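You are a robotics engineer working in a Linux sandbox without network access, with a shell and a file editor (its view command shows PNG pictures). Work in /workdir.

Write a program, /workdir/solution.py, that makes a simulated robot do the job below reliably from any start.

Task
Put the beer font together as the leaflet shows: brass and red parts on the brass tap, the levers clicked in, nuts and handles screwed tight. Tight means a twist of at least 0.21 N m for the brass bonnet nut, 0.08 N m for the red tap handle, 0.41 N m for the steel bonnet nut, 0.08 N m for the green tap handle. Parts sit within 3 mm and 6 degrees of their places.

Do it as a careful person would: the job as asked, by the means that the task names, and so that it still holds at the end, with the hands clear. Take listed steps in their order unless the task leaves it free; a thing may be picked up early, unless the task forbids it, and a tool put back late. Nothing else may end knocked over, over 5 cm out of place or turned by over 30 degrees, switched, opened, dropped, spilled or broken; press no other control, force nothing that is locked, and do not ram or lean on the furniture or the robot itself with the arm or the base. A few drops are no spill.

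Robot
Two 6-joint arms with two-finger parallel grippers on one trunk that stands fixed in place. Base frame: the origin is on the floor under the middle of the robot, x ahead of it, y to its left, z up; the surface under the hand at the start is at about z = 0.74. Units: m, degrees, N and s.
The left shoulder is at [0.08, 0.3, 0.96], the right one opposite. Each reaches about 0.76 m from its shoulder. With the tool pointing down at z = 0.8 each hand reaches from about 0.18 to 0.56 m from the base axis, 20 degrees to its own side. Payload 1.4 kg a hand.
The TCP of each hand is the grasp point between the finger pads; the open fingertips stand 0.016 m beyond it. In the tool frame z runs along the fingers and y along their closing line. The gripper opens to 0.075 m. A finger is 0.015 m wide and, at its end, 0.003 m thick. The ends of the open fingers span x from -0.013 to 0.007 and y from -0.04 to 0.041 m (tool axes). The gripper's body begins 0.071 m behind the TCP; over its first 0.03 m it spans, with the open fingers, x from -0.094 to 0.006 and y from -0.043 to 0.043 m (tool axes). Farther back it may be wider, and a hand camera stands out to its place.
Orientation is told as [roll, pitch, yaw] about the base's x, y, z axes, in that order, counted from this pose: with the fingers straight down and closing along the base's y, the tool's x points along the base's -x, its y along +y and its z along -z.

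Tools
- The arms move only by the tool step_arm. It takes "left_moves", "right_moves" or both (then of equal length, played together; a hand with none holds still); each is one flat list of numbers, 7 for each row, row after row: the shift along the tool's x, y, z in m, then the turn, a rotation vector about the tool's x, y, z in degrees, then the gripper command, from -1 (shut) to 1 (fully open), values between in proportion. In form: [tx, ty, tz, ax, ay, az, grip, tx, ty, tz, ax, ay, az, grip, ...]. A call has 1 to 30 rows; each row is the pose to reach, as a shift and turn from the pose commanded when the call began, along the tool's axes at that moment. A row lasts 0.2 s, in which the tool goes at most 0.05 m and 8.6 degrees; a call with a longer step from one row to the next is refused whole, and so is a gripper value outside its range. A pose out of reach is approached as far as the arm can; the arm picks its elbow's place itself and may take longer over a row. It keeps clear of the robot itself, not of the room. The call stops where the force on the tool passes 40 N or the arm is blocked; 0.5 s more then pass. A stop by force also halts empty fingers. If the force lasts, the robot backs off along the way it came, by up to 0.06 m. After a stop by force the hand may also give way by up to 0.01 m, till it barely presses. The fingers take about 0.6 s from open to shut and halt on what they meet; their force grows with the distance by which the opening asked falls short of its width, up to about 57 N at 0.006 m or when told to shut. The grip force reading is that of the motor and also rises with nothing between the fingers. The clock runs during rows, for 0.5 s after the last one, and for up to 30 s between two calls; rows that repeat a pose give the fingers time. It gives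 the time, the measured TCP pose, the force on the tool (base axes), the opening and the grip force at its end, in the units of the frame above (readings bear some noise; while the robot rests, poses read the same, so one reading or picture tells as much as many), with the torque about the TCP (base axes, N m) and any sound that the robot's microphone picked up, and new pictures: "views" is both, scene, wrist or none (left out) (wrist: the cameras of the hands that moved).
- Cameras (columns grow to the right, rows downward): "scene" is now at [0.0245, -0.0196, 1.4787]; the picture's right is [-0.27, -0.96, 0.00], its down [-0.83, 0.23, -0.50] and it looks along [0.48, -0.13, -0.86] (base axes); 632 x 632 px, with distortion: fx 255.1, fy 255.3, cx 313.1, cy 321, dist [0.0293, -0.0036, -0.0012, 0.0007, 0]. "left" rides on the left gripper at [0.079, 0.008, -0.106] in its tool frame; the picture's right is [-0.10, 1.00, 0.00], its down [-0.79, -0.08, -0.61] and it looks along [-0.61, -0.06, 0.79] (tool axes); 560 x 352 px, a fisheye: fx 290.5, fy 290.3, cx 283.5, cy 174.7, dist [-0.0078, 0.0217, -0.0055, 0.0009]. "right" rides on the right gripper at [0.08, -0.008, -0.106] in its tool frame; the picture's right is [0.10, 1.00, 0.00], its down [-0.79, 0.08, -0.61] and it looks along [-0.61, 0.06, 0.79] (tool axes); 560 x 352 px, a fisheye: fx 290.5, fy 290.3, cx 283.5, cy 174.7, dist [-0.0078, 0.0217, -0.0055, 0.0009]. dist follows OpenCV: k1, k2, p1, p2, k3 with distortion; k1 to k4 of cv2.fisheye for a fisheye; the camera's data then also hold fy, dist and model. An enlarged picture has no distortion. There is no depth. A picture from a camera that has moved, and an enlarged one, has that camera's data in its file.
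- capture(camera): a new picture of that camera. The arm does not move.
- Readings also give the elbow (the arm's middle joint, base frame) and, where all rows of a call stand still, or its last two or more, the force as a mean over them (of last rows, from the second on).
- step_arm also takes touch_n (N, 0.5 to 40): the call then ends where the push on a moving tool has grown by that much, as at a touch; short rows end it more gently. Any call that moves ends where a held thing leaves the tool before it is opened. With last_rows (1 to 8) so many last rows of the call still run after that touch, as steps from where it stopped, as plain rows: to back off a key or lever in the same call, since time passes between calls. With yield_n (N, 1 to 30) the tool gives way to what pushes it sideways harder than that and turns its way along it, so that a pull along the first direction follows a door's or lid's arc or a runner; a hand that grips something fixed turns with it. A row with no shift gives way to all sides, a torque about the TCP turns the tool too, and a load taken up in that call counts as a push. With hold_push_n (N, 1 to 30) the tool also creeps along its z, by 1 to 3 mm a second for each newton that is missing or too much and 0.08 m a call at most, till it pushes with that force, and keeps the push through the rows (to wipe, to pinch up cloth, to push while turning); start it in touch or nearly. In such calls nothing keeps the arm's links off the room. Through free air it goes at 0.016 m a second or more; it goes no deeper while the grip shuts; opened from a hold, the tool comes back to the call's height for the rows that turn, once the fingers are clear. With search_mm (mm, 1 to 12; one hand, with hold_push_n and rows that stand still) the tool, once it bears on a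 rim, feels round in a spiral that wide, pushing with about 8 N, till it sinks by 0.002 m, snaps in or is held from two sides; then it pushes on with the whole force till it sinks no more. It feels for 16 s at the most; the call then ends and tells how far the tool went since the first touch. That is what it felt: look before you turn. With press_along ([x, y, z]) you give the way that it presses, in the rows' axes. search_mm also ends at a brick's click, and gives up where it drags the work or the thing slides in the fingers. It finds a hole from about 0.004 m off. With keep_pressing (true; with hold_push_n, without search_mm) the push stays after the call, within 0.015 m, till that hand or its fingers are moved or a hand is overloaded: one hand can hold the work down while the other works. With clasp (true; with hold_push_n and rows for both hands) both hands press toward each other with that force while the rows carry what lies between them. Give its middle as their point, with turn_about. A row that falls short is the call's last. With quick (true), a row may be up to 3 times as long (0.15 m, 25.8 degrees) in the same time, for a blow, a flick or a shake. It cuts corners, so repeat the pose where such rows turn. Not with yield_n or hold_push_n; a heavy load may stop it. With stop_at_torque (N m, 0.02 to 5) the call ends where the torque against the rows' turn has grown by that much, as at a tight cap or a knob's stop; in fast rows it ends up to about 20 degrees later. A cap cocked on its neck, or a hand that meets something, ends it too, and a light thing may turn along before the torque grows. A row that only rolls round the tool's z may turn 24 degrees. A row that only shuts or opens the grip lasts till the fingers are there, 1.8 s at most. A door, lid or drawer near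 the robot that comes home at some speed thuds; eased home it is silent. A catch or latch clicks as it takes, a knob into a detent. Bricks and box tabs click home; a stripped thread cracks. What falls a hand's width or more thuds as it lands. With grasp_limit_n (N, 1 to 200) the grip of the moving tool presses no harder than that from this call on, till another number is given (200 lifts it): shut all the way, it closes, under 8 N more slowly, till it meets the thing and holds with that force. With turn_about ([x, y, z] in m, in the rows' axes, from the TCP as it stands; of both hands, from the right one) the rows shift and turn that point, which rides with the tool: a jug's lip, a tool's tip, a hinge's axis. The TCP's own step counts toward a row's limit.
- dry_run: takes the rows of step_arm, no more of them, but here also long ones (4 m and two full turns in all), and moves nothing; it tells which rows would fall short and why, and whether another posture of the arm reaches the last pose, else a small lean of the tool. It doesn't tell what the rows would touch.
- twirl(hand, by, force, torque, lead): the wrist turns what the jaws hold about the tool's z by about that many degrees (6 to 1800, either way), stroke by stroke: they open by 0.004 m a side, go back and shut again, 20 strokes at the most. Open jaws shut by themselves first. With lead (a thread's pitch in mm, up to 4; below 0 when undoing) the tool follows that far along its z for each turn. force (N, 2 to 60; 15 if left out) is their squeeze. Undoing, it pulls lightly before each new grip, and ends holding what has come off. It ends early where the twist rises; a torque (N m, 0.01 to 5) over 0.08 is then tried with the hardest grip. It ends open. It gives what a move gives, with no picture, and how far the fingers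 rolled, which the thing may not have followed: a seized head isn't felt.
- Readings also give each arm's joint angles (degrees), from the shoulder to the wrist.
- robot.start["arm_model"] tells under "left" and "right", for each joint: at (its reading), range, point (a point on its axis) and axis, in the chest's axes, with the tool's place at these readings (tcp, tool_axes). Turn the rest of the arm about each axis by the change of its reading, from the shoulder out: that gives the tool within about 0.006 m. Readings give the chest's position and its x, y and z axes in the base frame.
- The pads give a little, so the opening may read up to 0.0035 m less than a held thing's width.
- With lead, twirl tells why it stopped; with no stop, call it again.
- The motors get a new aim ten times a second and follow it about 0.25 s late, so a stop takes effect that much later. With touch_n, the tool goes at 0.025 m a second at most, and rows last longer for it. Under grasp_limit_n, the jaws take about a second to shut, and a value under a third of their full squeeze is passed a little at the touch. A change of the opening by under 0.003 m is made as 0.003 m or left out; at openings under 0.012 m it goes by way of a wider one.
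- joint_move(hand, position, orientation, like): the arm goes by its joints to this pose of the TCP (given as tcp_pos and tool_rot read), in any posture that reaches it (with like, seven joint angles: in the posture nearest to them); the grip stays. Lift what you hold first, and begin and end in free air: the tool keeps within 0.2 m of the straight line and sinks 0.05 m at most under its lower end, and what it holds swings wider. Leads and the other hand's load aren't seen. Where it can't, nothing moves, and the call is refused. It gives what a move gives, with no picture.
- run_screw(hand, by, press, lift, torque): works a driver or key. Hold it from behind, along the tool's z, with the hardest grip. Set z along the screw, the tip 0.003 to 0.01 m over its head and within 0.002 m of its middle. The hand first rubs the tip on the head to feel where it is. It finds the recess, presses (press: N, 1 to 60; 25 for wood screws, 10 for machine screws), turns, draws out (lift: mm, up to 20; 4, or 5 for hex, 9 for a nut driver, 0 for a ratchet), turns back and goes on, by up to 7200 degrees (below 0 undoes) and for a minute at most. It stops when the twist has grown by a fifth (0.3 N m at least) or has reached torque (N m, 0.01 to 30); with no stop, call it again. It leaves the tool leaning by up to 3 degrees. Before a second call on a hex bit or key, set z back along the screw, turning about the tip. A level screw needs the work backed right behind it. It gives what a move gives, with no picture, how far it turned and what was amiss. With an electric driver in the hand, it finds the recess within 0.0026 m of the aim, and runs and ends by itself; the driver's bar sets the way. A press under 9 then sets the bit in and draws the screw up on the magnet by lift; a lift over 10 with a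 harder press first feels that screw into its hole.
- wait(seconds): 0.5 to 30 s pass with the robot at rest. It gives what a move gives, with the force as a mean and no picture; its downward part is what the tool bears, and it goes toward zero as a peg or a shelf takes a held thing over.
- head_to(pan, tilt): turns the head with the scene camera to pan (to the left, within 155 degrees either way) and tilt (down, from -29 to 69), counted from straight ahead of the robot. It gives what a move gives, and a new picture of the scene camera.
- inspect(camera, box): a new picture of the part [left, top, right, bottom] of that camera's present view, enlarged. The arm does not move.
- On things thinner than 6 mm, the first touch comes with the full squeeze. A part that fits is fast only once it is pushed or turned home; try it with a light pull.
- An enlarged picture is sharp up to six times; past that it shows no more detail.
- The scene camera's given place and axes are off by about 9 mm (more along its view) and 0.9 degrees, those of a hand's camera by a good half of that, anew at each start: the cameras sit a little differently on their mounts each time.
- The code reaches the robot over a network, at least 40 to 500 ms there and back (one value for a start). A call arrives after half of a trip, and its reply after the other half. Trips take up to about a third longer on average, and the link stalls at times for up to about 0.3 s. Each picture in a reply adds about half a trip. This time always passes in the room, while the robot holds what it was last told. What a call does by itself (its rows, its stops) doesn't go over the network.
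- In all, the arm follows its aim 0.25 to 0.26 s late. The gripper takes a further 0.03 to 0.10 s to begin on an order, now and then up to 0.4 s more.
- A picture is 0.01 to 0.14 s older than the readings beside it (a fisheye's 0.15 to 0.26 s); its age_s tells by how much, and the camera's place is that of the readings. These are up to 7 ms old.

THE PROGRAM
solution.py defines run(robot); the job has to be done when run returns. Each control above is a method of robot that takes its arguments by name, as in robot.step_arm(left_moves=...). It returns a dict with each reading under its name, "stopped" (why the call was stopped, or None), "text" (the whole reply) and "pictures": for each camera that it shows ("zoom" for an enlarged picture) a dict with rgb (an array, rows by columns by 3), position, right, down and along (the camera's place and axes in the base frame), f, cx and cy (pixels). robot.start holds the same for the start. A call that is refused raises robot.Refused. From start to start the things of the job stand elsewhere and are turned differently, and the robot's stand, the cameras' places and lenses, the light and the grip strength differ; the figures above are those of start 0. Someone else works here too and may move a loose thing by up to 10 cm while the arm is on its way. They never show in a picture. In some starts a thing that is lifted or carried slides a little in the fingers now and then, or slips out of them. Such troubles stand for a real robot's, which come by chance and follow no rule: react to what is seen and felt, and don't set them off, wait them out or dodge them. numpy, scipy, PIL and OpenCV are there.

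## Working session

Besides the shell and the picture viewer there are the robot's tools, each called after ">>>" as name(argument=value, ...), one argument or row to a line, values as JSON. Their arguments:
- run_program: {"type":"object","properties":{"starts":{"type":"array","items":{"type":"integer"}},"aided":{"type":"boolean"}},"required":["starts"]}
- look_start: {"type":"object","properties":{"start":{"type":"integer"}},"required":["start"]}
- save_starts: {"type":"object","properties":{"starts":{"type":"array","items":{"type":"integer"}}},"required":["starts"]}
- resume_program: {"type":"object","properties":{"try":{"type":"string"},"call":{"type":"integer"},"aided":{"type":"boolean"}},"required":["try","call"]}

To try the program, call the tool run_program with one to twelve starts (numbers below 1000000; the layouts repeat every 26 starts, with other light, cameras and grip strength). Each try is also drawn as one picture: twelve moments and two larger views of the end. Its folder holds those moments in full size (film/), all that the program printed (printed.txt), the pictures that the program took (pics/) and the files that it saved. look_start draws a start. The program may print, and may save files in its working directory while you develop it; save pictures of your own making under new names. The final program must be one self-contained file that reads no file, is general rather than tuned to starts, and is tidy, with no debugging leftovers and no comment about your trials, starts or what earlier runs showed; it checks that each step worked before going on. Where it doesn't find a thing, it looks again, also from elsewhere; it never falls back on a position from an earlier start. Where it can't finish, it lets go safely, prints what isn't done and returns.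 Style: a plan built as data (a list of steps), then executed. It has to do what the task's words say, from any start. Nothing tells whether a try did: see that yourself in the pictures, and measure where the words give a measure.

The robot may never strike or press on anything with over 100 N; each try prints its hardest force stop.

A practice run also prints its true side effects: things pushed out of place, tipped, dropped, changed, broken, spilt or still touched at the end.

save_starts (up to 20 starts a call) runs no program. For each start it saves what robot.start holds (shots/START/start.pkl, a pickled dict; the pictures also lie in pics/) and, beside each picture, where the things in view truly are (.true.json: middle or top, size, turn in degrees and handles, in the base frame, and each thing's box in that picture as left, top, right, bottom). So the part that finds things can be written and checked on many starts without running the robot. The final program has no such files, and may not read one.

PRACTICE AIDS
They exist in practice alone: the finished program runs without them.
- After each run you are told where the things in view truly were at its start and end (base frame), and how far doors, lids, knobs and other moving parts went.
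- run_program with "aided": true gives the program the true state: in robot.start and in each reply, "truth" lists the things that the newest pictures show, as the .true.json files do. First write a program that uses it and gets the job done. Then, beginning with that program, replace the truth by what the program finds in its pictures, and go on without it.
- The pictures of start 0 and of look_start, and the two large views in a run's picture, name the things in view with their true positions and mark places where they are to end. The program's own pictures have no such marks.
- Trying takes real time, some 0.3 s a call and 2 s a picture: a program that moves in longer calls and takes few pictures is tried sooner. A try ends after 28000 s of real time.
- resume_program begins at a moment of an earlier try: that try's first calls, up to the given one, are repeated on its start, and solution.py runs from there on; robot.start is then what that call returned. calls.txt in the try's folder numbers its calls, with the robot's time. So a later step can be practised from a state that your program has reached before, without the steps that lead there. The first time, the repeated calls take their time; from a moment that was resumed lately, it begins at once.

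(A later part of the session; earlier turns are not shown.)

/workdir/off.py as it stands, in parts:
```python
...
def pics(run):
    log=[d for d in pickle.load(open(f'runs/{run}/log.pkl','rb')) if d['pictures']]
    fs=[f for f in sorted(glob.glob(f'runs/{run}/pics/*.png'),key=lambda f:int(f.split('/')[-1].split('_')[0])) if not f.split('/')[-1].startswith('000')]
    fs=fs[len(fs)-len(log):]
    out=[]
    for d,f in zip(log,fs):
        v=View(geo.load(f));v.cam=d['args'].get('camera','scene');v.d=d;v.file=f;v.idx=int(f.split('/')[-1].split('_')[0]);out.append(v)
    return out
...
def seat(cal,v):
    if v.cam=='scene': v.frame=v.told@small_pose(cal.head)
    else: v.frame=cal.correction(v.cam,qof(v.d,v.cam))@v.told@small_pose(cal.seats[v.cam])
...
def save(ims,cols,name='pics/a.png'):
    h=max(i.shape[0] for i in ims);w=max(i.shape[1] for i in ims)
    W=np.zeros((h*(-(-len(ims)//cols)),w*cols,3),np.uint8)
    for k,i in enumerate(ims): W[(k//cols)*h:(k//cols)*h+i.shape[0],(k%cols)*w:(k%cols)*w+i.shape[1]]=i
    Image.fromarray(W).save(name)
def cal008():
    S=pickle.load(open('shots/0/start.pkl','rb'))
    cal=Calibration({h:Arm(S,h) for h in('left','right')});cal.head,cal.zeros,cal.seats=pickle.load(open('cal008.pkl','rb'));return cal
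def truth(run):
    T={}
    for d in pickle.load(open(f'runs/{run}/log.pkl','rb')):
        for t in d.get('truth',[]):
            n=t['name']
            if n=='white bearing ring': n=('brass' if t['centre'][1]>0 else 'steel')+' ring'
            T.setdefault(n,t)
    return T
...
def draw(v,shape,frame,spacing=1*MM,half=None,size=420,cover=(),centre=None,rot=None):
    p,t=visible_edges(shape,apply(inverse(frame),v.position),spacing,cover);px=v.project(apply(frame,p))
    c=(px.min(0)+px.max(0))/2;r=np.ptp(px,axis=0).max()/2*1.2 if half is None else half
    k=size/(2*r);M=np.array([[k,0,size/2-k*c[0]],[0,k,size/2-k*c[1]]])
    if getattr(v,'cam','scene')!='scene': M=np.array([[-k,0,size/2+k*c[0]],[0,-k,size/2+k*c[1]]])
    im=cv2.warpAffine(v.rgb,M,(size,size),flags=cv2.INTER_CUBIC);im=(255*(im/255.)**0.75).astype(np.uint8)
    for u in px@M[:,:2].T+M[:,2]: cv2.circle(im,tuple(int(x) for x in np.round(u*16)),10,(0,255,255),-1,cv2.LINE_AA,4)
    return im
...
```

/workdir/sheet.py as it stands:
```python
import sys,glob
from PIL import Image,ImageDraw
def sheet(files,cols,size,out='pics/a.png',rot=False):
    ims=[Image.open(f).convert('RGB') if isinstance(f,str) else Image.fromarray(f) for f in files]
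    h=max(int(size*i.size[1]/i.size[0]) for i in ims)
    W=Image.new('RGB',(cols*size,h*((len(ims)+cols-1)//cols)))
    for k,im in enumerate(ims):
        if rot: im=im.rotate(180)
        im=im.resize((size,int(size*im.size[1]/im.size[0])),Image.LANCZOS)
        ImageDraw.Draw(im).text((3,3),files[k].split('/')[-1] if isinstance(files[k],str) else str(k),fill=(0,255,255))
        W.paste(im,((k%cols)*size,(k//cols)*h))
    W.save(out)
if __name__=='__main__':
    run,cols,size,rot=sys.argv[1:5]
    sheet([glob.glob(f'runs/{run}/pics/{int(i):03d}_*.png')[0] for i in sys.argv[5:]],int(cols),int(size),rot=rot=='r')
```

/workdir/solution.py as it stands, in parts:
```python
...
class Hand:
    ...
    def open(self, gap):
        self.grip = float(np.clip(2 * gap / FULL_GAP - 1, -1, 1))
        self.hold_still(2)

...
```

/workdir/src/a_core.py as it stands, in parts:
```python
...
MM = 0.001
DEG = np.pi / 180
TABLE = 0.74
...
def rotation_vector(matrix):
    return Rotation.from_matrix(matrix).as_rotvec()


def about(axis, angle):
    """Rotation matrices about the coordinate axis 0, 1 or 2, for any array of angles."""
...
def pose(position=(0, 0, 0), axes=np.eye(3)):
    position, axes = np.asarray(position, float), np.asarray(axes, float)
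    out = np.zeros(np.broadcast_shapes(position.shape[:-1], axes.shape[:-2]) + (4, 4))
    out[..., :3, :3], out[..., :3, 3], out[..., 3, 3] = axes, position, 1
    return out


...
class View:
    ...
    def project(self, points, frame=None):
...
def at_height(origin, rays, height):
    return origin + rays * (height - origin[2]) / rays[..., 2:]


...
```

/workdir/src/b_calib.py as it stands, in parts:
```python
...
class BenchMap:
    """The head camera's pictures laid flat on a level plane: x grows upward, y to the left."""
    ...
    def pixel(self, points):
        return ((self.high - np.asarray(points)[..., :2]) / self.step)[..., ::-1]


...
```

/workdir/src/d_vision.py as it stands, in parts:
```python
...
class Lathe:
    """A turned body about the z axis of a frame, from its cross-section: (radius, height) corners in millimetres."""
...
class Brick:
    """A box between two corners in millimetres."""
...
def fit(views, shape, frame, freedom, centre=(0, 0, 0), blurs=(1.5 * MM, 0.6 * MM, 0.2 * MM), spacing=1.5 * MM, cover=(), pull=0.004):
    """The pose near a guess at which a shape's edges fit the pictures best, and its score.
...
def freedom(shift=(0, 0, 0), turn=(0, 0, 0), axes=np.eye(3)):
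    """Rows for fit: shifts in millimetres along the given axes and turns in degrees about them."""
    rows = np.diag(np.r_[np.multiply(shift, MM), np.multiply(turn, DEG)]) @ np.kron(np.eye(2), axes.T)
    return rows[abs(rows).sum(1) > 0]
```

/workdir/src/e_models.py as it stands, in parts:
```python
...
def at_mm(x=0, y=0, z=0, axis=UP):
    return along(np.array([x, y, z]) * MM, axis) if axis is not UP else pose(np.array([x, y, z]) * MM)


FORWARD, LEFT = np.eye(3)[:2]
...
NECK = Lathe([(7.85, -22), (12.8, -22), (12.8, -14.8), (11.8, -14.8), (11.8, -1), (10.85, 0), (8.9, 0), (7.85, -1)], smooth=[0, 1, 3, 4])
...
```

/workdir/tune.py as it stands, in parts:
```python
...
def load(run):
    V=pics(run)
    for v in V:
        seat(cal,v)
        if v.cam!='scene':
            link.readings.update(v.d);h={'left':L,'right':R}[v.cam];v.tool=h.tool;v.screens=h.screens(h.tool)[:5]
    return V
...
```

View /workdir/pics/a.png

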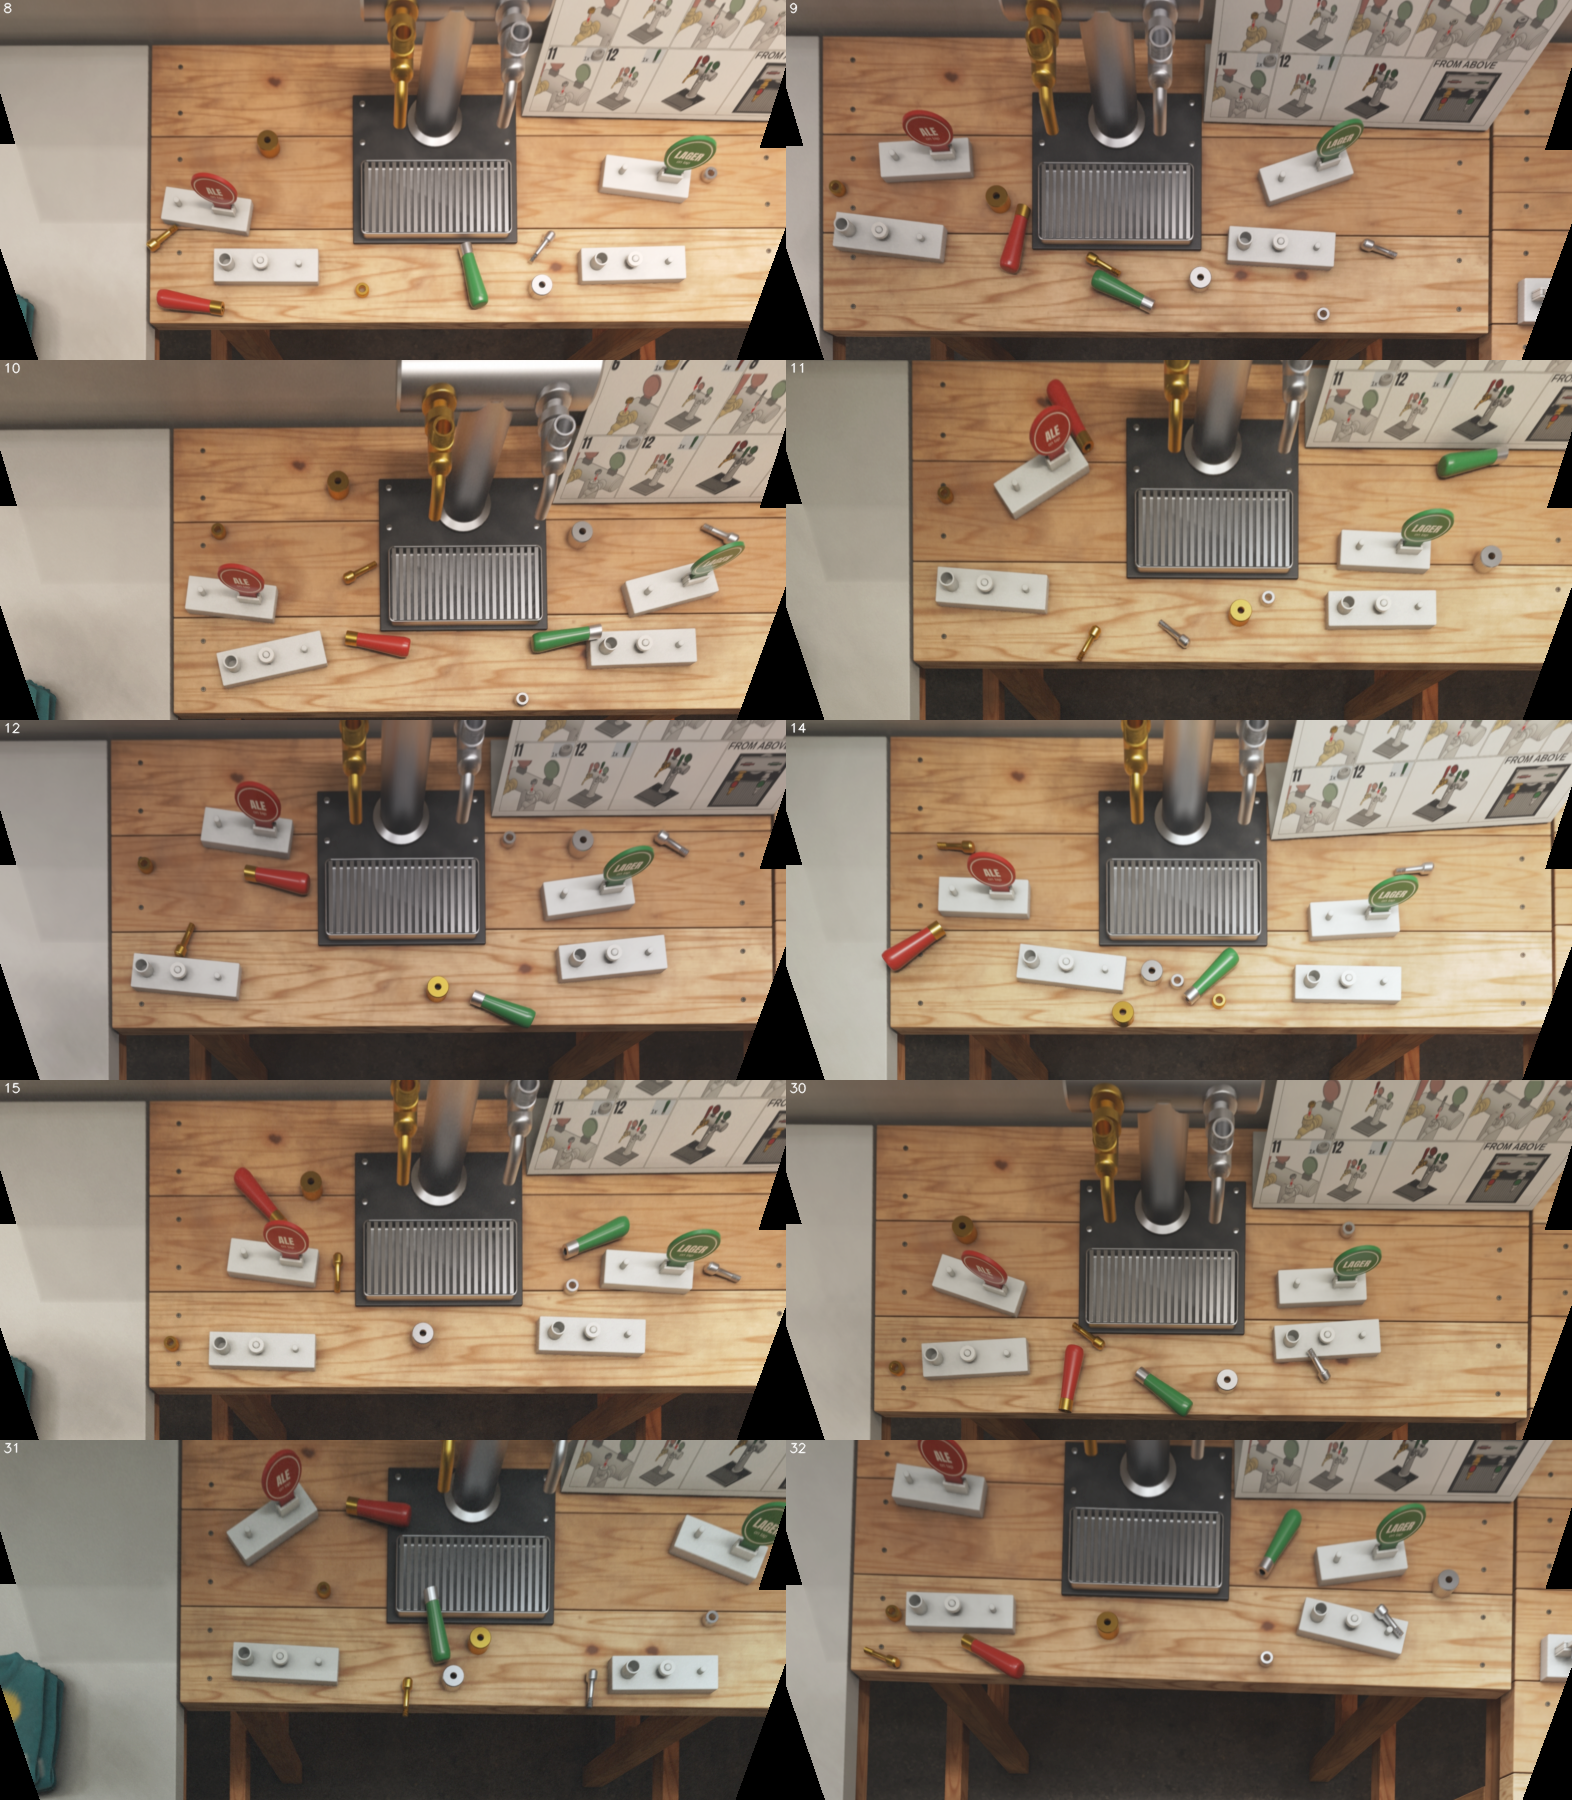

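```bash
cd /workdir && cat > t11.py <<'E'
from off import *
for k in range(0,16):
    J=json.load(open(f'shots/{k}/pics/000_scene.true.json'))['things']
    if k==0:
        for t in J: print({a:b for a,b in t.items() if a!='box'})
    T={t['name']:t for t in J}
    print(k,[(n,t['centre'],t['yaw'],t['tilt']) for n,t in T.items() if 'leaf' in n or 'font' in n])
E
python3 t11.py | cut -c1-220; tail -n 22 runs/012_start0/solution.py; tail -n 28 runs/026_start0/solution.py
```

```text
{'name': 'white bearing ring', 'centre': [0.328, 0.184, 0.767], 'size': [0.022, 0.022, 0.005], 'yaw': 79.0, 'tilt': 0, 'foot_top_z': [0.765, 0.77]}
{'name': 'brass collar', 'centre': [0.313, 0.025, 0.745], 'size': [0.021, 0.021, 0.01], 'yaw': 40.0, 'tilt': 0, 'foot_top_z': [0.74, 0.75]}
{'name': 'red beer badge', 'centre': [0.432, 0.171, 0.797], 'size': [0.062, 0.006, 0.083], 'yaw': -86.0, 'tilt': 0, 'foot_top_z': [0.756, 0.839]}
{'name': 'white bearing ring', 'centre': [0.42, -0.368, 0.767], 'size': [0.022, 0.022, 0.005], 'yaw': 93.0, 'tilt': 0, 'foot_top_z': [0.765, 0.77]}
{'name': 'steel collar', 'centre': [0.272, -0.469, 0.745], 'size': [0.021, 0.021, 0.01], 'yaw': -36.0, 'tilt': 0, 'foot_top_z': [0.74, 0.75]}
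{'name': 'green beer badge', 'centre': [0.509, -0.449, 0.797], 'size': [0.062, 0.006, 0.083], 'yaw': -93.0, 'tilt': 0, 'foot_top_z': [0.756, 0.839]}
{'name': 'brass tap lever', 'centre': [0.538, 0.062, 0.746], 'size': [0.015, 0.015, 0.054], 'yaw': 10.0, 'tilt': 94, 'foot_top_z': [0.735, 0.757]}
{'name': 'brass bonnet nut', 'centre': [0.346, 0.3, 0.749], 'size': [0.032, 0.032, 0.018], 'yaw': -43.0, 'tilt': 0, 'foot_top_z': [0.74, 0.758]}
{'name': 'red tap handle', 'centre': [0.535, 0.22, 0.752], 'size': [0.028, 0.028, 0.095], 'yaw': 13.0, 'tilt': 87, 'foot_top_z': [0.735, 0.77]}
{'name': 'steel tap lever', 'centre': [0.326, -0.475, 0.746], 'size': [0.015, 0.015, 0.054], 'yaw': -112.0, 'tilt': 94, 'foot_top_z': [0.735, 0.757]}
{'name': 'steel bonnet nut', 'centre': [0.305, -0.027, 0.749], 'size': [0.032, 0.032, 0.018], 'yaw': -13.0, 'tilt': 0, 'foot_top_z': [0.74, 0.758]}
{'name': 'green tap handle', 'centre': [0.355, -0.199, 0.752], 'size': [0.028, 0.028, 0.095], 'yaw': -176.0, 'tilt': 87, 'foot_top_z': [0.733, 0.771]}
{'name': 'steel parts holder', 'centre': [0.42, -0.373, 0.757], 'size': [0.156, 0.05, 0.034], 'yaw': -87.0, 'tilt': 0, 'foot_top_z': [0.74, 0.774]}
{'name': 'red badge holder', 'centre': [0.43, 0.2, 0.755], 'size': [0.13, 0.05, 0.03], 'yaw': -86.0, 'tilt': 0, 'foot_top_z': [0.74, 0.77]}
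{'name': 'brass parts holder', 'centre': [0.327, 0.179, 0.757], 'size': [0.156, 0.05, 0.034], 'yaw': -101.0, 'tilt': 0, 'foot_top_z': [0.74, 0.774]}
{'name': 'green badge holder', 'centre': [0.511, -0.419, 0.755], 'size': [0.13, 0.05, 0.03], 'yaw': -93.0, 'tilt': 0, 'foot_top_z': [0.74, 0.77]}
0 []
1 [('leaflet', [0.674, -0.435, 0.888], -90.0, 0)]
2 []
3 []
4 []
5 []
6 []
7 []
8 []
9 []
10 []
11 []
12 []
13 []
14 []
15 []
    print(name,'hand shift',d*1000,'head shift',(TF-G)[:3,3]*1000,'scores %.2f %.2f %.2f'%(s,s2,s3),'part',apply(inverse(TF),P[:3,3])*1000,'axis deg',P[:3,2]/DEG*[1,1,0])
    dump(name,[draw2(v,[(target,TF),(shape,P)]) for v in(a,b)])
    return P
def main(robot):
    link,L,R=rig(robot);S=bench0();h=R
    link.call('joint_move',hand='left',position=[0.25,0.55,1.0],orientation=[0,0,50]);head=Head(link,L.calibration)
    P=lying([0.3386,-0.4735,0.746],-37,94,27)
    c=apply(P,[0,0,0.038]);A=tool_axes(-37*DEG,0);G=pose(c-A@[0,0,0.0125],A)
    h.open(0.03);goto(h,shifted(G,UP*0.03),S);h.settle(shifted(G,UP*0.03))
    v=h.look(apply(P,[0,0,0.027]),0.04);P,s=fit([v],SHAPES['lever'],P,freedom((3,3,0),(0,0,3)),(0,0,0.027));print(apply(P,[0,0,0.027])*1000,s)
    c=apply(P,[0,0,0.038]);G=pose([c[0],c[1],TABLE+0.016],A)
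    h.settle(shifted(G,UP*0.012));show(h,'above',G[:3,3])
    h.move(shifted(G,-UP*0.008),step=0.002,touch_n=4);show(h,'touch',G[:3,3])
    h.move(shifted(h.tool,UP*0.001));show(h,'back',G[:3,3])
    h.squeeze(30);show(h,'grip',G[:3,3]);held=inverse(h.tool)@P
    v=h.look(apply(P,[0,0,0.027]),0.04);dump('grip',[draw2(v,[(SHAPES['lever'],P)])]);tell(link,'steel tap lever')
    h.move(shifted(h.tool,UP*0.06));show(h,'lift')
    N=pose([0.485,-0.143,0.98]);T=pose(N[:3,3]+[0,0,0.008+0.038],tool_axes(45*DEG,90*DEG))@pose([0,0,-0.0125])
    goto(h,shifted(T,UP*0.02),S);h.settle(T);show(h,'over',N[:3,3]);link.call('wait',seconds=0.5)
    for k in range(3):
        P=observe(h,head,[NECK],N,SHAPES['lever'],held,f'obs{k}',(0,0,0.01));tell(link,'steel tap lever')
        h.move(shifted(h.tool,N[:3,3]+[0,0,0.005]-P[:3,3]));show(h,'moved',N[:3,3])
def rate(h,T,gap,S,lift=0.03):
    sl=np.minimum(h.slack(T),h.slack(shifted(T,UP*lift)));ok=sl>3*DEG;c=np.full(len(T),-1.)
    if ok.any(): c[ok]=np.minimum(h.clearance(T[ok],gap,S),h.clearance(shifted(T[ok],UP*lift),gap,S))
    return np.minimum(sl/(15*DEG),c/0.012)

def put(kind,z): l=SHAPES[kind][0];return Lathe(l.corners/MM,at_mm(z=z),l.smooth)
LEV,RING,NUT,COL=put('lever',-18),put('ring',0),put('nut',-8),put('collar',10)
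def main(robot):
    link,L,R=rig(robot);h=R;sh=SHAPES['badge'];S=bench0()+body0();head=Head(link,L.calibration)
    link.call('joint_move',hand='left',position=[0.25,0.55,1.0],orientation=[0,0,50])
    P=pose([0.524,-0.444,0.756],about(2,-3*DEG));held=grip_of(52,50,(0,0,5))
    G=P@inverse(held);pre=G@pose([0,0,-0.05]);goto(h,pre,S);h.settle(pre);link.call('wait',seconds=2)
    v=h.look(apply(P,[0,0,0.04]),0.06);P,s=fit([v],sh,P,freedom((3,3,2),(0,0,3)),(0,0,0.05),blurs=(2*MM,1*MM,0.5*MM,0.2*MM));im=[draw2(v,[(sh,P)])];print(P[:3,3]*1000,s,tt(link,'green beer badge'))
    G=P@inverse(held);h.nudge(G@pose([0,0,-0.04]));h.nudge(G,0.008);h.settle(G,0.6*MM);h.squeeze(40);show(h,'grip',G[:3,3])
    h.move(shifted(h.tool,UP*0.04),0.005);show(h,'up',G[:3,3]);link.call('wait',seconds=0.5)
    P=h.tool@held;v=h.look(apply(P,[0,0,0.04]),0.06);P1,s=fit([v],sh,P,freedom((2,0.5,2),(0,3,1),axes=h.tool[:3,:3]),(0,0,0.052));im+=[draw2(v,[(sh,P1)])];dump('pick',im)
    print((P1-P)[:3,3]*1000,P1[:3,2]/DEG,s,tt(link,'green beer badge'));held=inverse(h.tool)@P1
    K=pose(N0[:3,3]+[0.086,0,0.016]);T=shifted(K,UP*0.008)@inverse(held)
    goto(h,shifted(T,UP*0.015),S,load=np.c_[apply(held,[[0,0,0.052],[0,0,0.012]]),[0.032,0.013]]);h.settle(T);link.call('wait',seconds=0.5)
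    for k in range(2):
        a=h.look(K[:3,3]+[0,0,0.03],0.06);F,s=fit([a],[SOCKET],K,freedom((4,4,0),axes=across(a,K[:3,3])),blurs=(2*MM,0.8*MM,0.25*MM),pull=0.002)
        P=h.tool@held;b=head.look(K[:3,3],0.06);print((F-K)[:3,3]*1000,s,tt(link,'green beer badge'));dump(f'obs{k}',[draw2(a,[([SOCKET],F),(sh,P)]),draw2(b,[([SOCKET],K),(sh,P)])])
        h.nudge(shifted(h.tool,F[:3,3]+[0,0,0.004]-P[:3,3]));link.call('wait',seconds=0.5)
    T=h.tool
    for dz in(4,8,12,16,20,24,28):
        h.move(shifted(T,-UP*dz*MM),0.003);show(h,'down %d'%dz,T[:3,3]);print(tt(link,'green beer badge'))
        if h.reading('contact_force')[2]>8: break
    h.look(K[:3,3]+[0,0,0.03],0.06)
```

```bash
cd /workdir && cat > t11.py <<'E'
from off import *
import re
for k in(1,2,3,4,5,6):
    for d in pickle.load(open(f'runs/007_start{k}/log.pkl','rb')):
        for t in d.get('truth',[]):
            if 'leaf' in t['name'] or 'font' in t['name']: print(k,t);break
        else: continue
        break
for k in (7,8,9,10,11,12,13,14,15,30,31,32):
    T=truth(f'010_start{k}');print(k,[(n,t['centre'],t['size'],t['yaw']) for n,t in T.items() if 'leaf' in n or 'font' in n])
ims=[]
for k in (7,13,10): ims.append(pics(f'010_start{k}')[9].rgb)
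V=pics('010_start13');ims+= [V[0].rgb,V[3].rgb,V[4].rgb]
save(ims,3)
E
python3 t11.py | cut -c1-260; tail -n 9 runs/015_start0/solution.py;tail -n 8 runs/017_start0/solution.py;  tail -n 12 runs/020_start0/solution.py; tail -n 14 runs/023_start0/solution.py
```

```text
3 {'name': 'leaflet', 'centre': [0.674, -0.335, 0.888], 'size': [0.42, 0.115, 0.296], 'yaw': -90.0, 'tilt': 0, 'foot_top_z': [0.74, 1.036]}
4 {'name': 'leaflet', 'centre': [0.624, -0.335, 0.888], 'size': [0.42, 0.115, 0.296], 'yaw': -90.0, 'tilt': 0, 'foot_top_z': [0.74, 1.036]}
7 []
8 []
9 []
10 []
11 []
12 []
13 []
14 []
15 []
30 []
31 []
32 []
    goto(h,shifted(T,UP*0.015),S);h.settle(T);show(h,'over',N0[:3,3]);link.call('wait',seconds=0.5)
    for k in range(2):
        P=observe(h,head,[NECK,LEV],N0,SHAPES['ring'],held,f'obs{k}',(0,0,0.0025),0.045);tell(link,'white bearing ring',N0[:3,3])
        h.nudge(shifted(h.tool,N0[:3,3]+[0,0,0.039]-P[:3,3]));show(h,'moved',N0[:3,3])
    tell(link,'steel tap lever');T=h.tool
    for dz in(8,16,24,30):
        h.nudge(shifted(T,-UP*dz*MM),0.003);show(h,'down %d'%dz,T[:3,3])
    P=observe(h,head,[NECK,LEV],N0,SHAPES['ring'],held,'obs2',(0,0,0.0025),0.045);tell(link,'white bearing ring',N0[:3,3])
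    h.open(0.04);h.move(h.tool@pose([0,0,-0.03]));h.look();tell(link,'white bearing ring',N0[:3,3])
    goto(h,shifted(T,UP*0.015),S);h.settle(T);show(h,'over',N0[:3,3]);link.call('wait',seconds=0.5)
    for k in range(2):
        F,P=observe1(h,[NECK,LEV,RING],N0,SHAPES['nut'],held,f'obs{k}',(0,0,0.009));print(tt(link,'steel bonnet nut'))
        h.nudge(shifted(h.tool,F[:3,3]+[0,0,0.039-0.013*k]-P[:3,3]));show(h,'moved',N0[:3,3]);link.call('wait',seconds=0.5)
    T=h.tool
    for dz in(8,16,24,30,34):
        h.move(shifted(T,-UP*dz*MM),0.003);show(h,'down %d'%dz,T[:3,3]);print(tt(link,'steel bonnet nut'))
    F,P=observe1(h,[NECK],N0,SHAPES['nut'],held,'obs2',(0,0,0.009));print(tt(link,'steel bonnet nut'))
    c=locate(h,'steel collar',(0.286,-0.469),-70,S)
    held=pick_up(h,S,'collar',pose([c[0]+0.014,c[1],0.74]),-70,42,0.0005,0.021,30);print(tt(link,'steel collar'))
    T=pose(N0[:3,3]+[0,0,0.036+0.006],about(2,115*DEG))@inverse(held)
    goto(h,shifted(T,UP*0.015),S);h.settle(T);show(h,'over',N0[:3,3]);link.call('wait',seconds=0.5)
    for k in range(3):
        F,P=observe1(h,[NUT,LEV],N0,SHAPES['collar'],held,f'obs{k}',(0,0,0.005));print(tt(link,'steel collar'))
        h.nudge(shifted(h.tool,F[:3,3]+[0,0,0.039]-P[:3,3]));link.call('wait',seconds=0.5)
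    T=h.tool
    for dz in(8,16,24,28):
        h.nudge(shifted(T,-UP*dz*MM),0.003);show(h,'down %d'%dz,T[:3,3]);print(tt(link,'steel collar'))
    h.open(0.04);h.move(h.tool@pose([0,0,-0.04]));v=h.look(N0[:3,3]+[0,0,0.01],0.045);print(tt(link,'steel collar'))
    F,s=fit([v],[NUT,LEV,COL],N0,freedom((4,4,2),axes=across(v,N0[:3,3])),blurs=(2*MM,0.8*MM,0.25*MM));dump('end',[draw2(v,[([NUT,LEV,COL],F)])])
    G=best(P);h.settle(shifted(G,UP*0.02));h.nudge(G,0.008);h.settle(G,0.6*MM);h.squeeze(40);show(h,'grip',G[:3,3]);held=inverse(h.tool)@P
    h.move(shifted(h.tool,UP*0.04),0.008);link.call('wait',seconds=0.5)
    P=h.tool@held;v=h.look(apply(P,[0,0,0.03]),0.06);P1,s=fit([v],sh,P,freedom((2,1,2),(1,3,1),axes=h.tool[:3,:3]),(0,0,0.012));im+=[draw2(v,[(sh,P1)])];dump('pick',im)
    held=inverse(h.tool)@P1;print(np.round(held,4).tolist(),s,tt(link,'green tap handle'))
    A=tool_axes(60*DEG,90*DEG);Pw=A@held[:3,:3];ax=np.cross(Pw[:,2],UP);Pw=rotation(unit(ax)*np.arcsin(np.linalg.norm(ax)))@Pw
    T=pose(N0[:3,3]+[0.002,-0.004,0.036+0.006],Pw)@inverse(held)
    goto(h,shifted(T,UP*0.015),S+[rod(N0,(0,0,0),(0,0,34),12)],load=np.c_[apply(held,[[0,0,z] for z in(0.01,0.03,0.05,0.07,0.085)]),[0.014]*5]);h.settle(T);show(h,'over',N0[:3,3]);link.call('wait',seconds=0.5)
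    for k in range(3):
        F,P=observe1(h,[NECK,NUT,LEV,COL],N0,sh,held,f'obs{k}',(0,0,0.005));print(tt(link,'green tap handle'))
        h.nudge(shifted(h.tool,F[:3,3]+[0,0,0.039]-P[:3,3]));link.call('wait',seconds=0.5)
    T=h.tool
    for dz in(4,8,12,16):
        h.move(shifted(T,-UP*dz*MM),0.003);show(h,'down %d'%dz,T[:3,3]);print(tt(link,'green tap handle'))
        if h.reading('contact_force')[2]>3: break
```

View /workdir/pics/a.png

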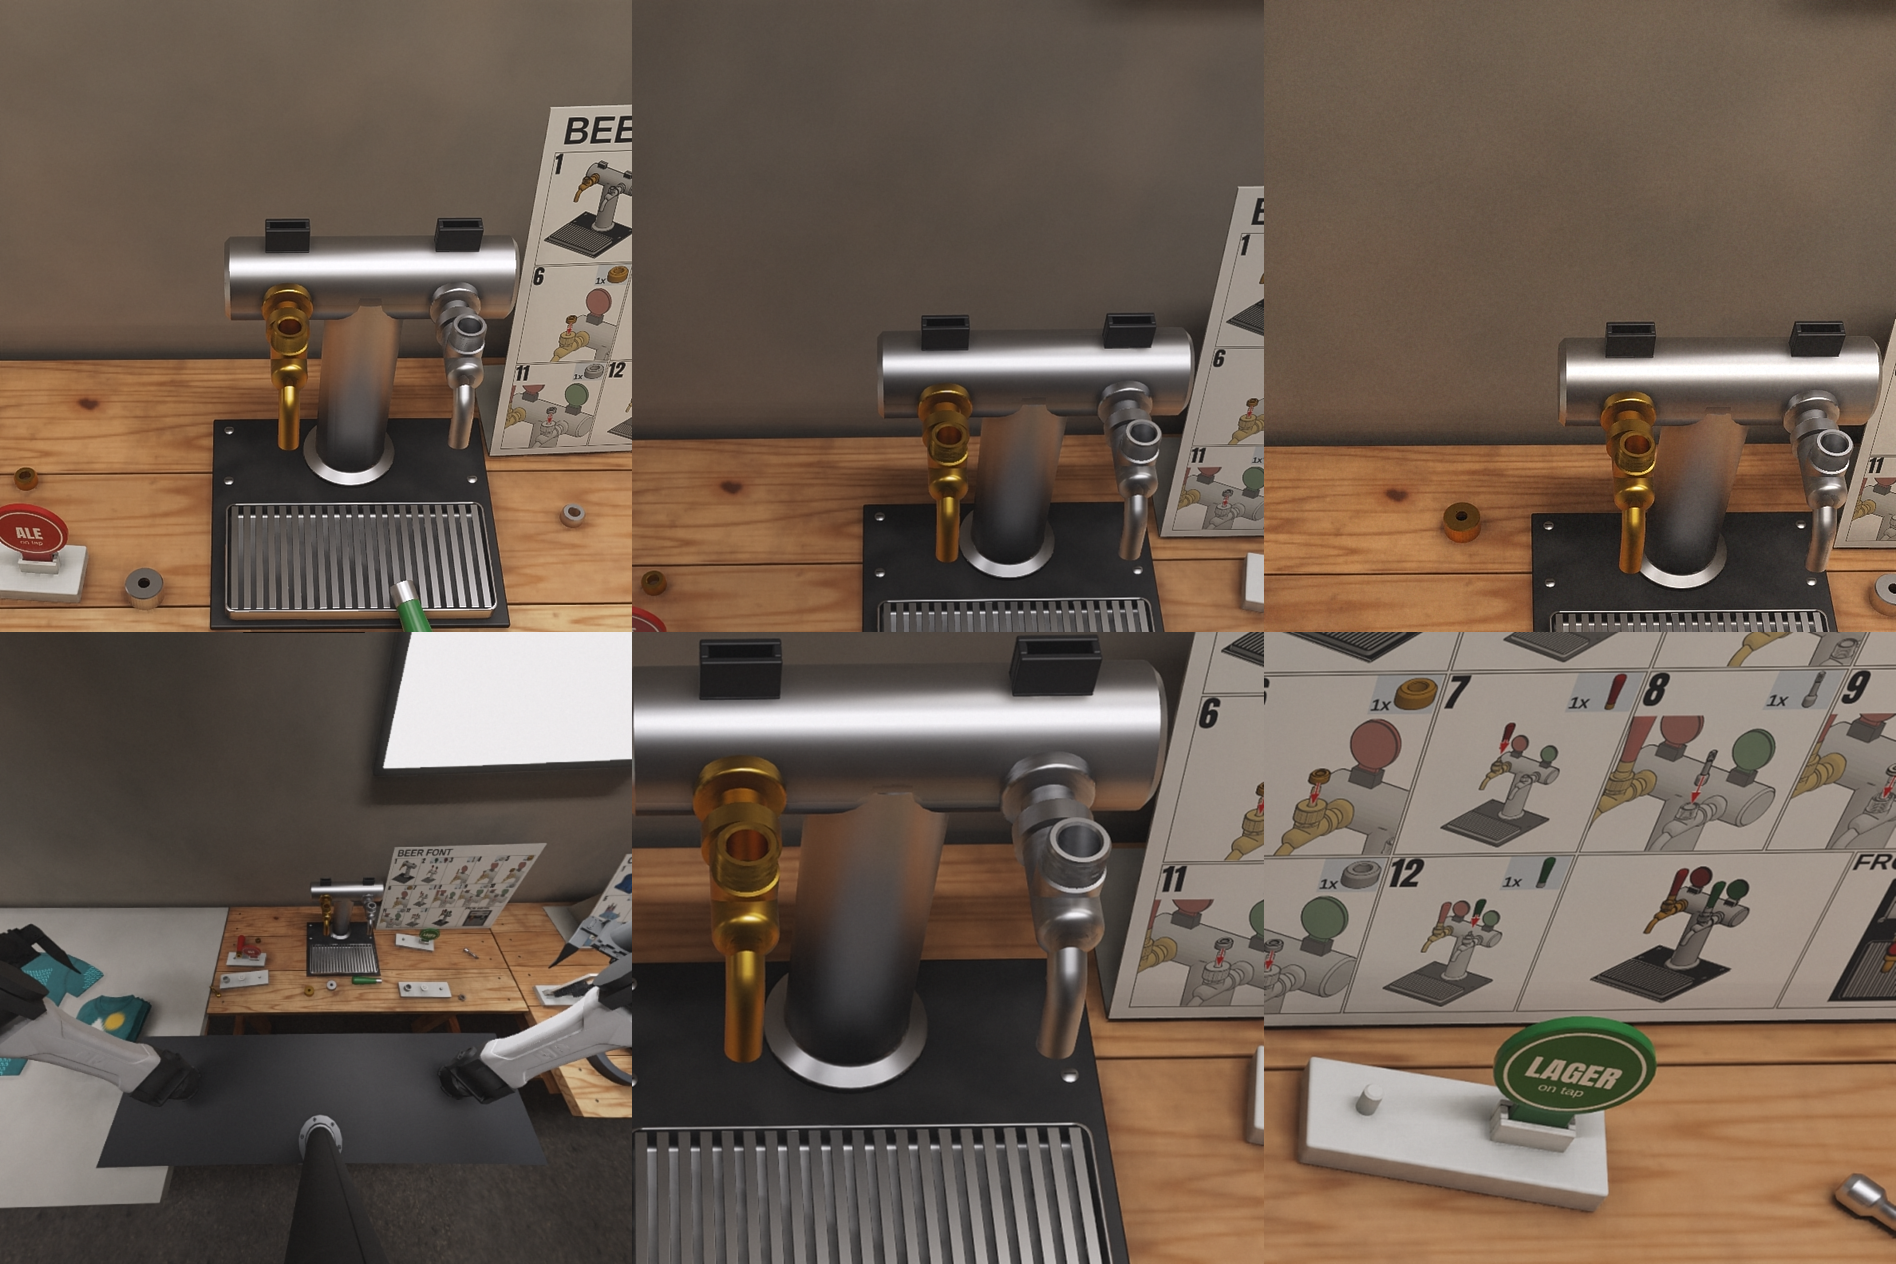

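```bash
cd /workdir && tail -n 40 runs/008_start0/solution.py | cut -c1-260; cat runs/008_start0/calls.txt | awk '{print $1,$2,$3,$4,$5}' | sed -n 1,16p | cut -c1-100
```

```text
    d.jm('right',[0.25,-0.55,1.0],[0,0,-50])
    d.jm('left',[0.25,0.55,1.0],[0,0,50])
    r=d.call('head_to',pan=0,tilt=60)
    c=r['pictures']['scene']
    def zoom(P0,half):
        P=(np.array(P0)-c['position'])@np.array([c['right'],c['down'],c['along']]).T
        u,v=P[:2]/P[2]*c['f']+[c['cx'],c['cy']]
        w=c['f']*half/P[2]
        d.ins('scene',[u-w,v-w,u+w,v+w])
    for x in (0.57,0.35):
        for y in (0.25,0.01,-0.23,-0.47): zoom([x,y,0.74],0.15)
    zoom([0.52,-0.09,0.98],0.12)
    for h,s in (('left',1),('right',-1)):
        for p,o in [([0.40,0.30,0.90],[0,0,0]),([0.38,0.3,0.90],[0,0,-70]),([0.38,0.3,0.90],[0,0,70]),([0.42,0.3,0.92],[0,-25,0]),([0.33,0.25,0.92],[25,10,-10]),
                ([0.26,0.05,0.90],[0,0,-45]),([0.35,0.2,0.98],[-25,-20,-30]),([0.45,0.25,0.88],[0,-10,-10]),([0.30,0.30,0.88],[0,15,0])]:
            if d.jm(h,np.array(p)*[1,s,1],np.array(o)*[s,1,s]):
                d.call('wait',seconds=0.5); d.cap(h)
        d.jm(h,[0.36,0.3*s,0.9],[0,0,0])
        d.ins(h,[170,90,400,320])
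        d.go(h,grip=0,hold=4);d.ins(h,[170,90,400,320])
        d.go(h,grip=-1,hold=4);d.ins(h,[170,90,400,320]);d.ins(h,[240,100,330,190])
        d.go(h,grip=1,hold=4)
        d.jm(h,[0.25,0.55*s,1.0],[0,0,50*s])
    # gripper from the scene camera
    for o in ([0,-90,-30],[90,-0,60],[0,-60,-30],[0,-20,-100]):
        pass
    def R(z,y):
        z=np.array(z,float);z/=np.linalg.norm(z);y=np.array(y,float);y-=z*(y@z);y/=np.linalg.norm(y);return np.array([np.cross(y,z),y,z]).T
    for p,z,y in (([0.33,-0.05,1.12],[0,-1,0],[1,0,0]),([0.33,-0.05,1.12],[0,-1,0],[0.6,0,-0.8]),([0.33,-0.05,1.12],[0,-1,0],[0.8,0,0.6]),([0.33,-0.05,1.12],[0,-1,0],[-0.6,0,0.8]),([0.33,-0.05,1.12],[0,-1,0],[0.1,0,1])):
        if d.jm('left',p,rpy_from_rot(R(z,y))):
            d.call('wait',seconds=0.5); zoom([0.33,0.05,1.12],0.16)
    d.jm('left',[0.3,0.3,1.05],[0,-40,0])
    for p,o in (([0.43,0.03,1.02],[0,-40,-35]),([0.44,0.06,0.97],[0,-55,-60]),([0.50,0.08,1.08],[0,-40,-40]),([0.40,0.0,1.06],[0,-35,-20])):
        if d.jm('left',p,o):
            d.call('wait',seconds=0.5); d.cap('left'); d.ins('left',[170,60,400,290])
    d.jm('left',[0.3,0.3,1.05],[0,-40,0])
    for p,o in (([0.43,-0.20,1.02],[0,-40,25]),([0.46,-0.26,0.97],[0,-55,70]),([0.50,-0.2,1.08],[0,-40,20]),([0.38,-0.1,1.04],[0,-40,0])):
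        if d.jm('right',p,o):
            d.call('wait',seconds=0.5); d.cap('right'); d.ins('right',[170,60,400,290])
    d.save()
1 1.4 s joint_move 
2 2.8 s joint_move 
3 4.1 s head_to 
4 4.3 s inspect 
5 4.5 s inspect 
6 4.7 s inspect 
7 4.8 s inspect 
8 5.0 s inspect 
9 5.2 s inspect 
10 5.4 s inspect 
11 5.6 s inspect 
12 5.7 s inspect 
13 7.2 s joint_move 
14 8.3 s wait 
15 8.6 s capture 
16 9.8 s joint_move 
```

```bash
cd /workdir && cat > t12.py <<'E'
from off import *
cal=cal008();V=pics('008_start0')
for v in V: seat(cal,v)
print([(v.idx,v.cam) for v in V][:14])
hv=[v for v in V if v.cam=='scene']
def best(p): return max(hv[1:],key=lambda v:np.minimum(v.project(p),v.size-v.project(p)).min()*v.focal[0])
def post(x,y,r,lo,hi): return Lathe([(0,lo),(r,lo),(r,hi),(0,hi)],at_mm(x,y))
PH=[Brick((-25,-78,0),(25,78,15)),Lathe([(0,15),(10,15),(10,34),(8,34),(8,16),(0,16)],at_mm(0,60)),post(0,5,7,15,25),post(0,5,4,25,32),post(0,-55,4,15,27)]
BH=[Brick((-25,-65,0),(25,65,15)),Brick((-6,-46,15),(6,-14,30)),post(0,42,4,15,30)]
ims=[]
for sh,c,yaw in((PH,(0.334,0.182),-10),(PH,(0.432,-0.369),4),(BH,(0.437,0.211),5),(BH,(0.524,-0.414),-2)):
    P=pose([*c,TABLE],about(2,yaw*DEG));v=best(P[:3,3]);P,s=fit([v],sh[:1],P,freedom((5,5,0),(0,0,3)),blurs=(4*MM,1.5*MM,0.6*MM));print(P[:3,3],s)
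    ims.append(draw(v,sh,P,2*MM,size=600))
save(ims,2)
E
python3 t12.py
```

```text
[(3, 'scene'), (4, 'scene'), (5, 'scene'), (6, 'scene'), (7, 'scene'), (8, 'scene'), (9, 'scene'), (10, 'scene'), (11, 'scene'), (12, 'scene'), (15, 'left'), (19, 'left'), (22, 'left'), (26, 'left')]
[0.33 0.18 0.74] 0.8604130631823417
[ 0.43 -0.37  0.74] 0.8158743107403909
[0.43 0.21 0.74] 0.7070112579254212
[ 0.53 -0.41  0.74] 0.697147277036934
```

View /workdir/pics/a.png

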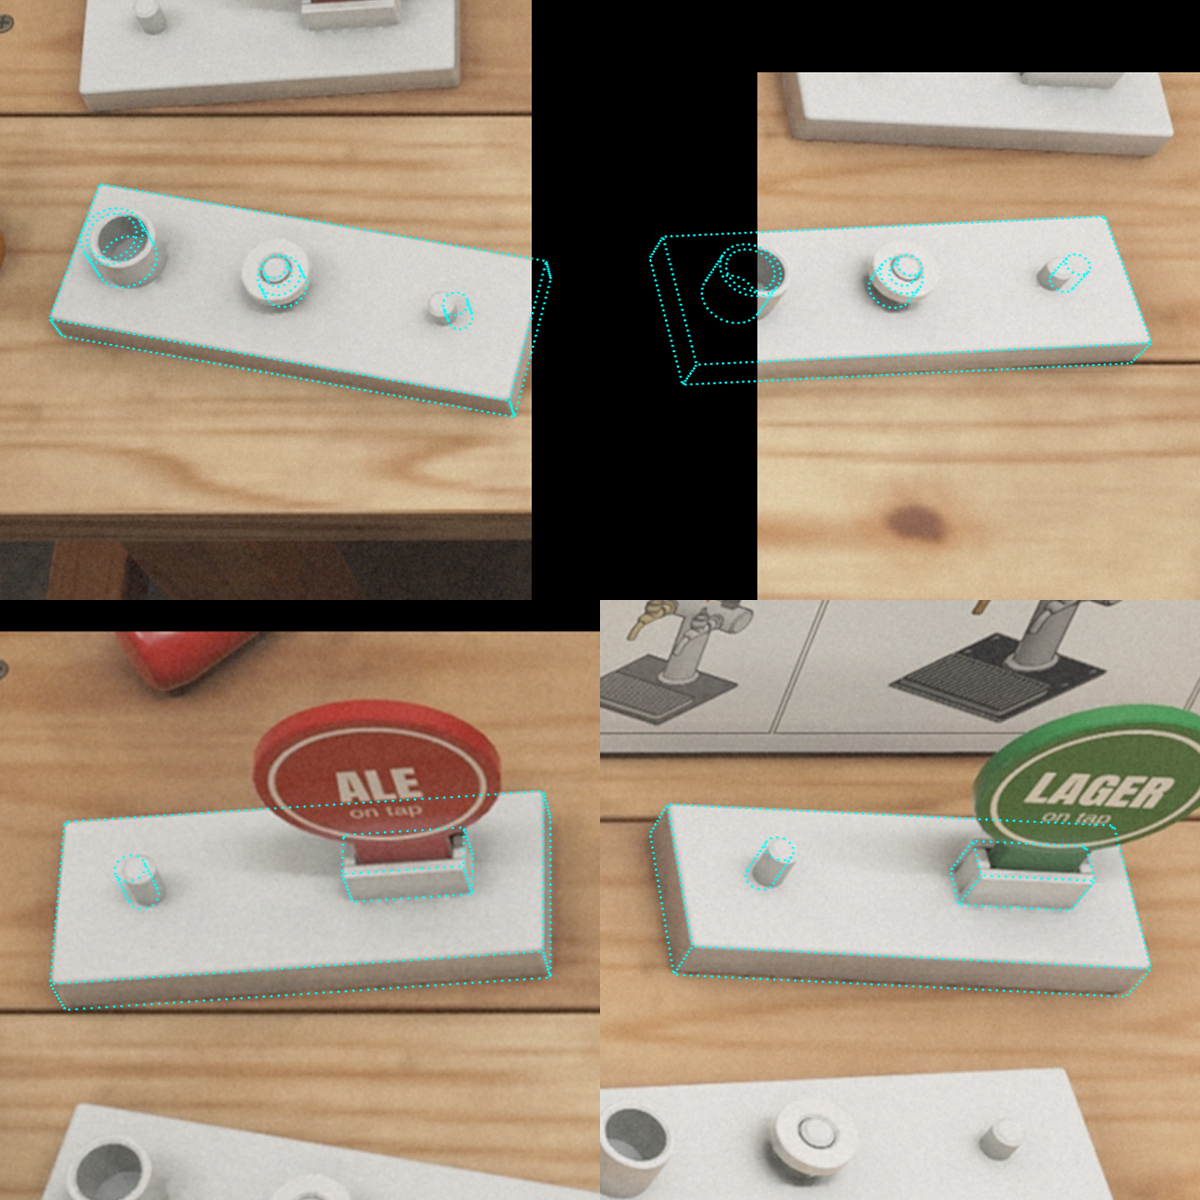

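```bash
cd /workdir && cat > t12.py <<'E'
from off import *
cal=cal008();V=pics('008_start0')
for v in V: seat(cal,v)
hv=[v for v in V if v.cam=='scene']
def post(x,y,r,lo,hi): return Lathe([(0,lo),(r,lo),(r,hi),(0,hi)],at_mm(x,y))
PL=[Brick((-110,-125,-236),(122,125,-231))];TR=[Brick((-100,-113,-231),(15,113,-213))]
TOP=[Lathe(NECK.corners/MM,at_mm(y=y),NECK.smooth) for y in(60,-60)]+[Brick((80,y-15.5,-1),(92,y+15.5,16)) for y in(60,-60)]+[Lathe([(0,-105),(29,-105),(32,-102),(32,102),(29,105),(0,105)],at_mm(86,0,-31,LEFT))]
F=pose([0.485,-0.085,0.976]);v=hv[9]
F1,s=fit([v],TOP[:2],F,freedom((5,5,0),(0,0,1)),blurs=(3*MM,1.2*MM,0.5*MM),spacing=2*MM,cover=TOP);print(F1[:3,3]*1000,rotation_vector(F1[:3,:3])/DEG,s)
ims=[draw(v,TOP,F1,2*MM,size=640)]
m=BenchMap(hv[1:9],(0.25,-0.3),(0.7,0.15),0.0006)
m.rgb=m.rgb.astype(np.uint8);m.position=hv[0].position;m.project=lambda p:m.pixel(at_height(m.position,(p-m.position)[None][0],TABLE))
ims.append(draw(m,PL+TR,F1,4*MM,size=800,half=270))
LF=[Brick((0,-210,0),(3,210,310))];L=pose([0.572,-0.43,TABLE],about(1,20*DEG))
ims.append(draw(hv[0],LF,L,15*MM,size=640))
ims.append(draw(hv[3],LF,L,5*MM,size=640,half=500))
save(ims,2)
E
python3 t12.py
```

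```text
[488.07 -82.56 976.  ] [0.  0.  0.8] 0.4263325581583497
```

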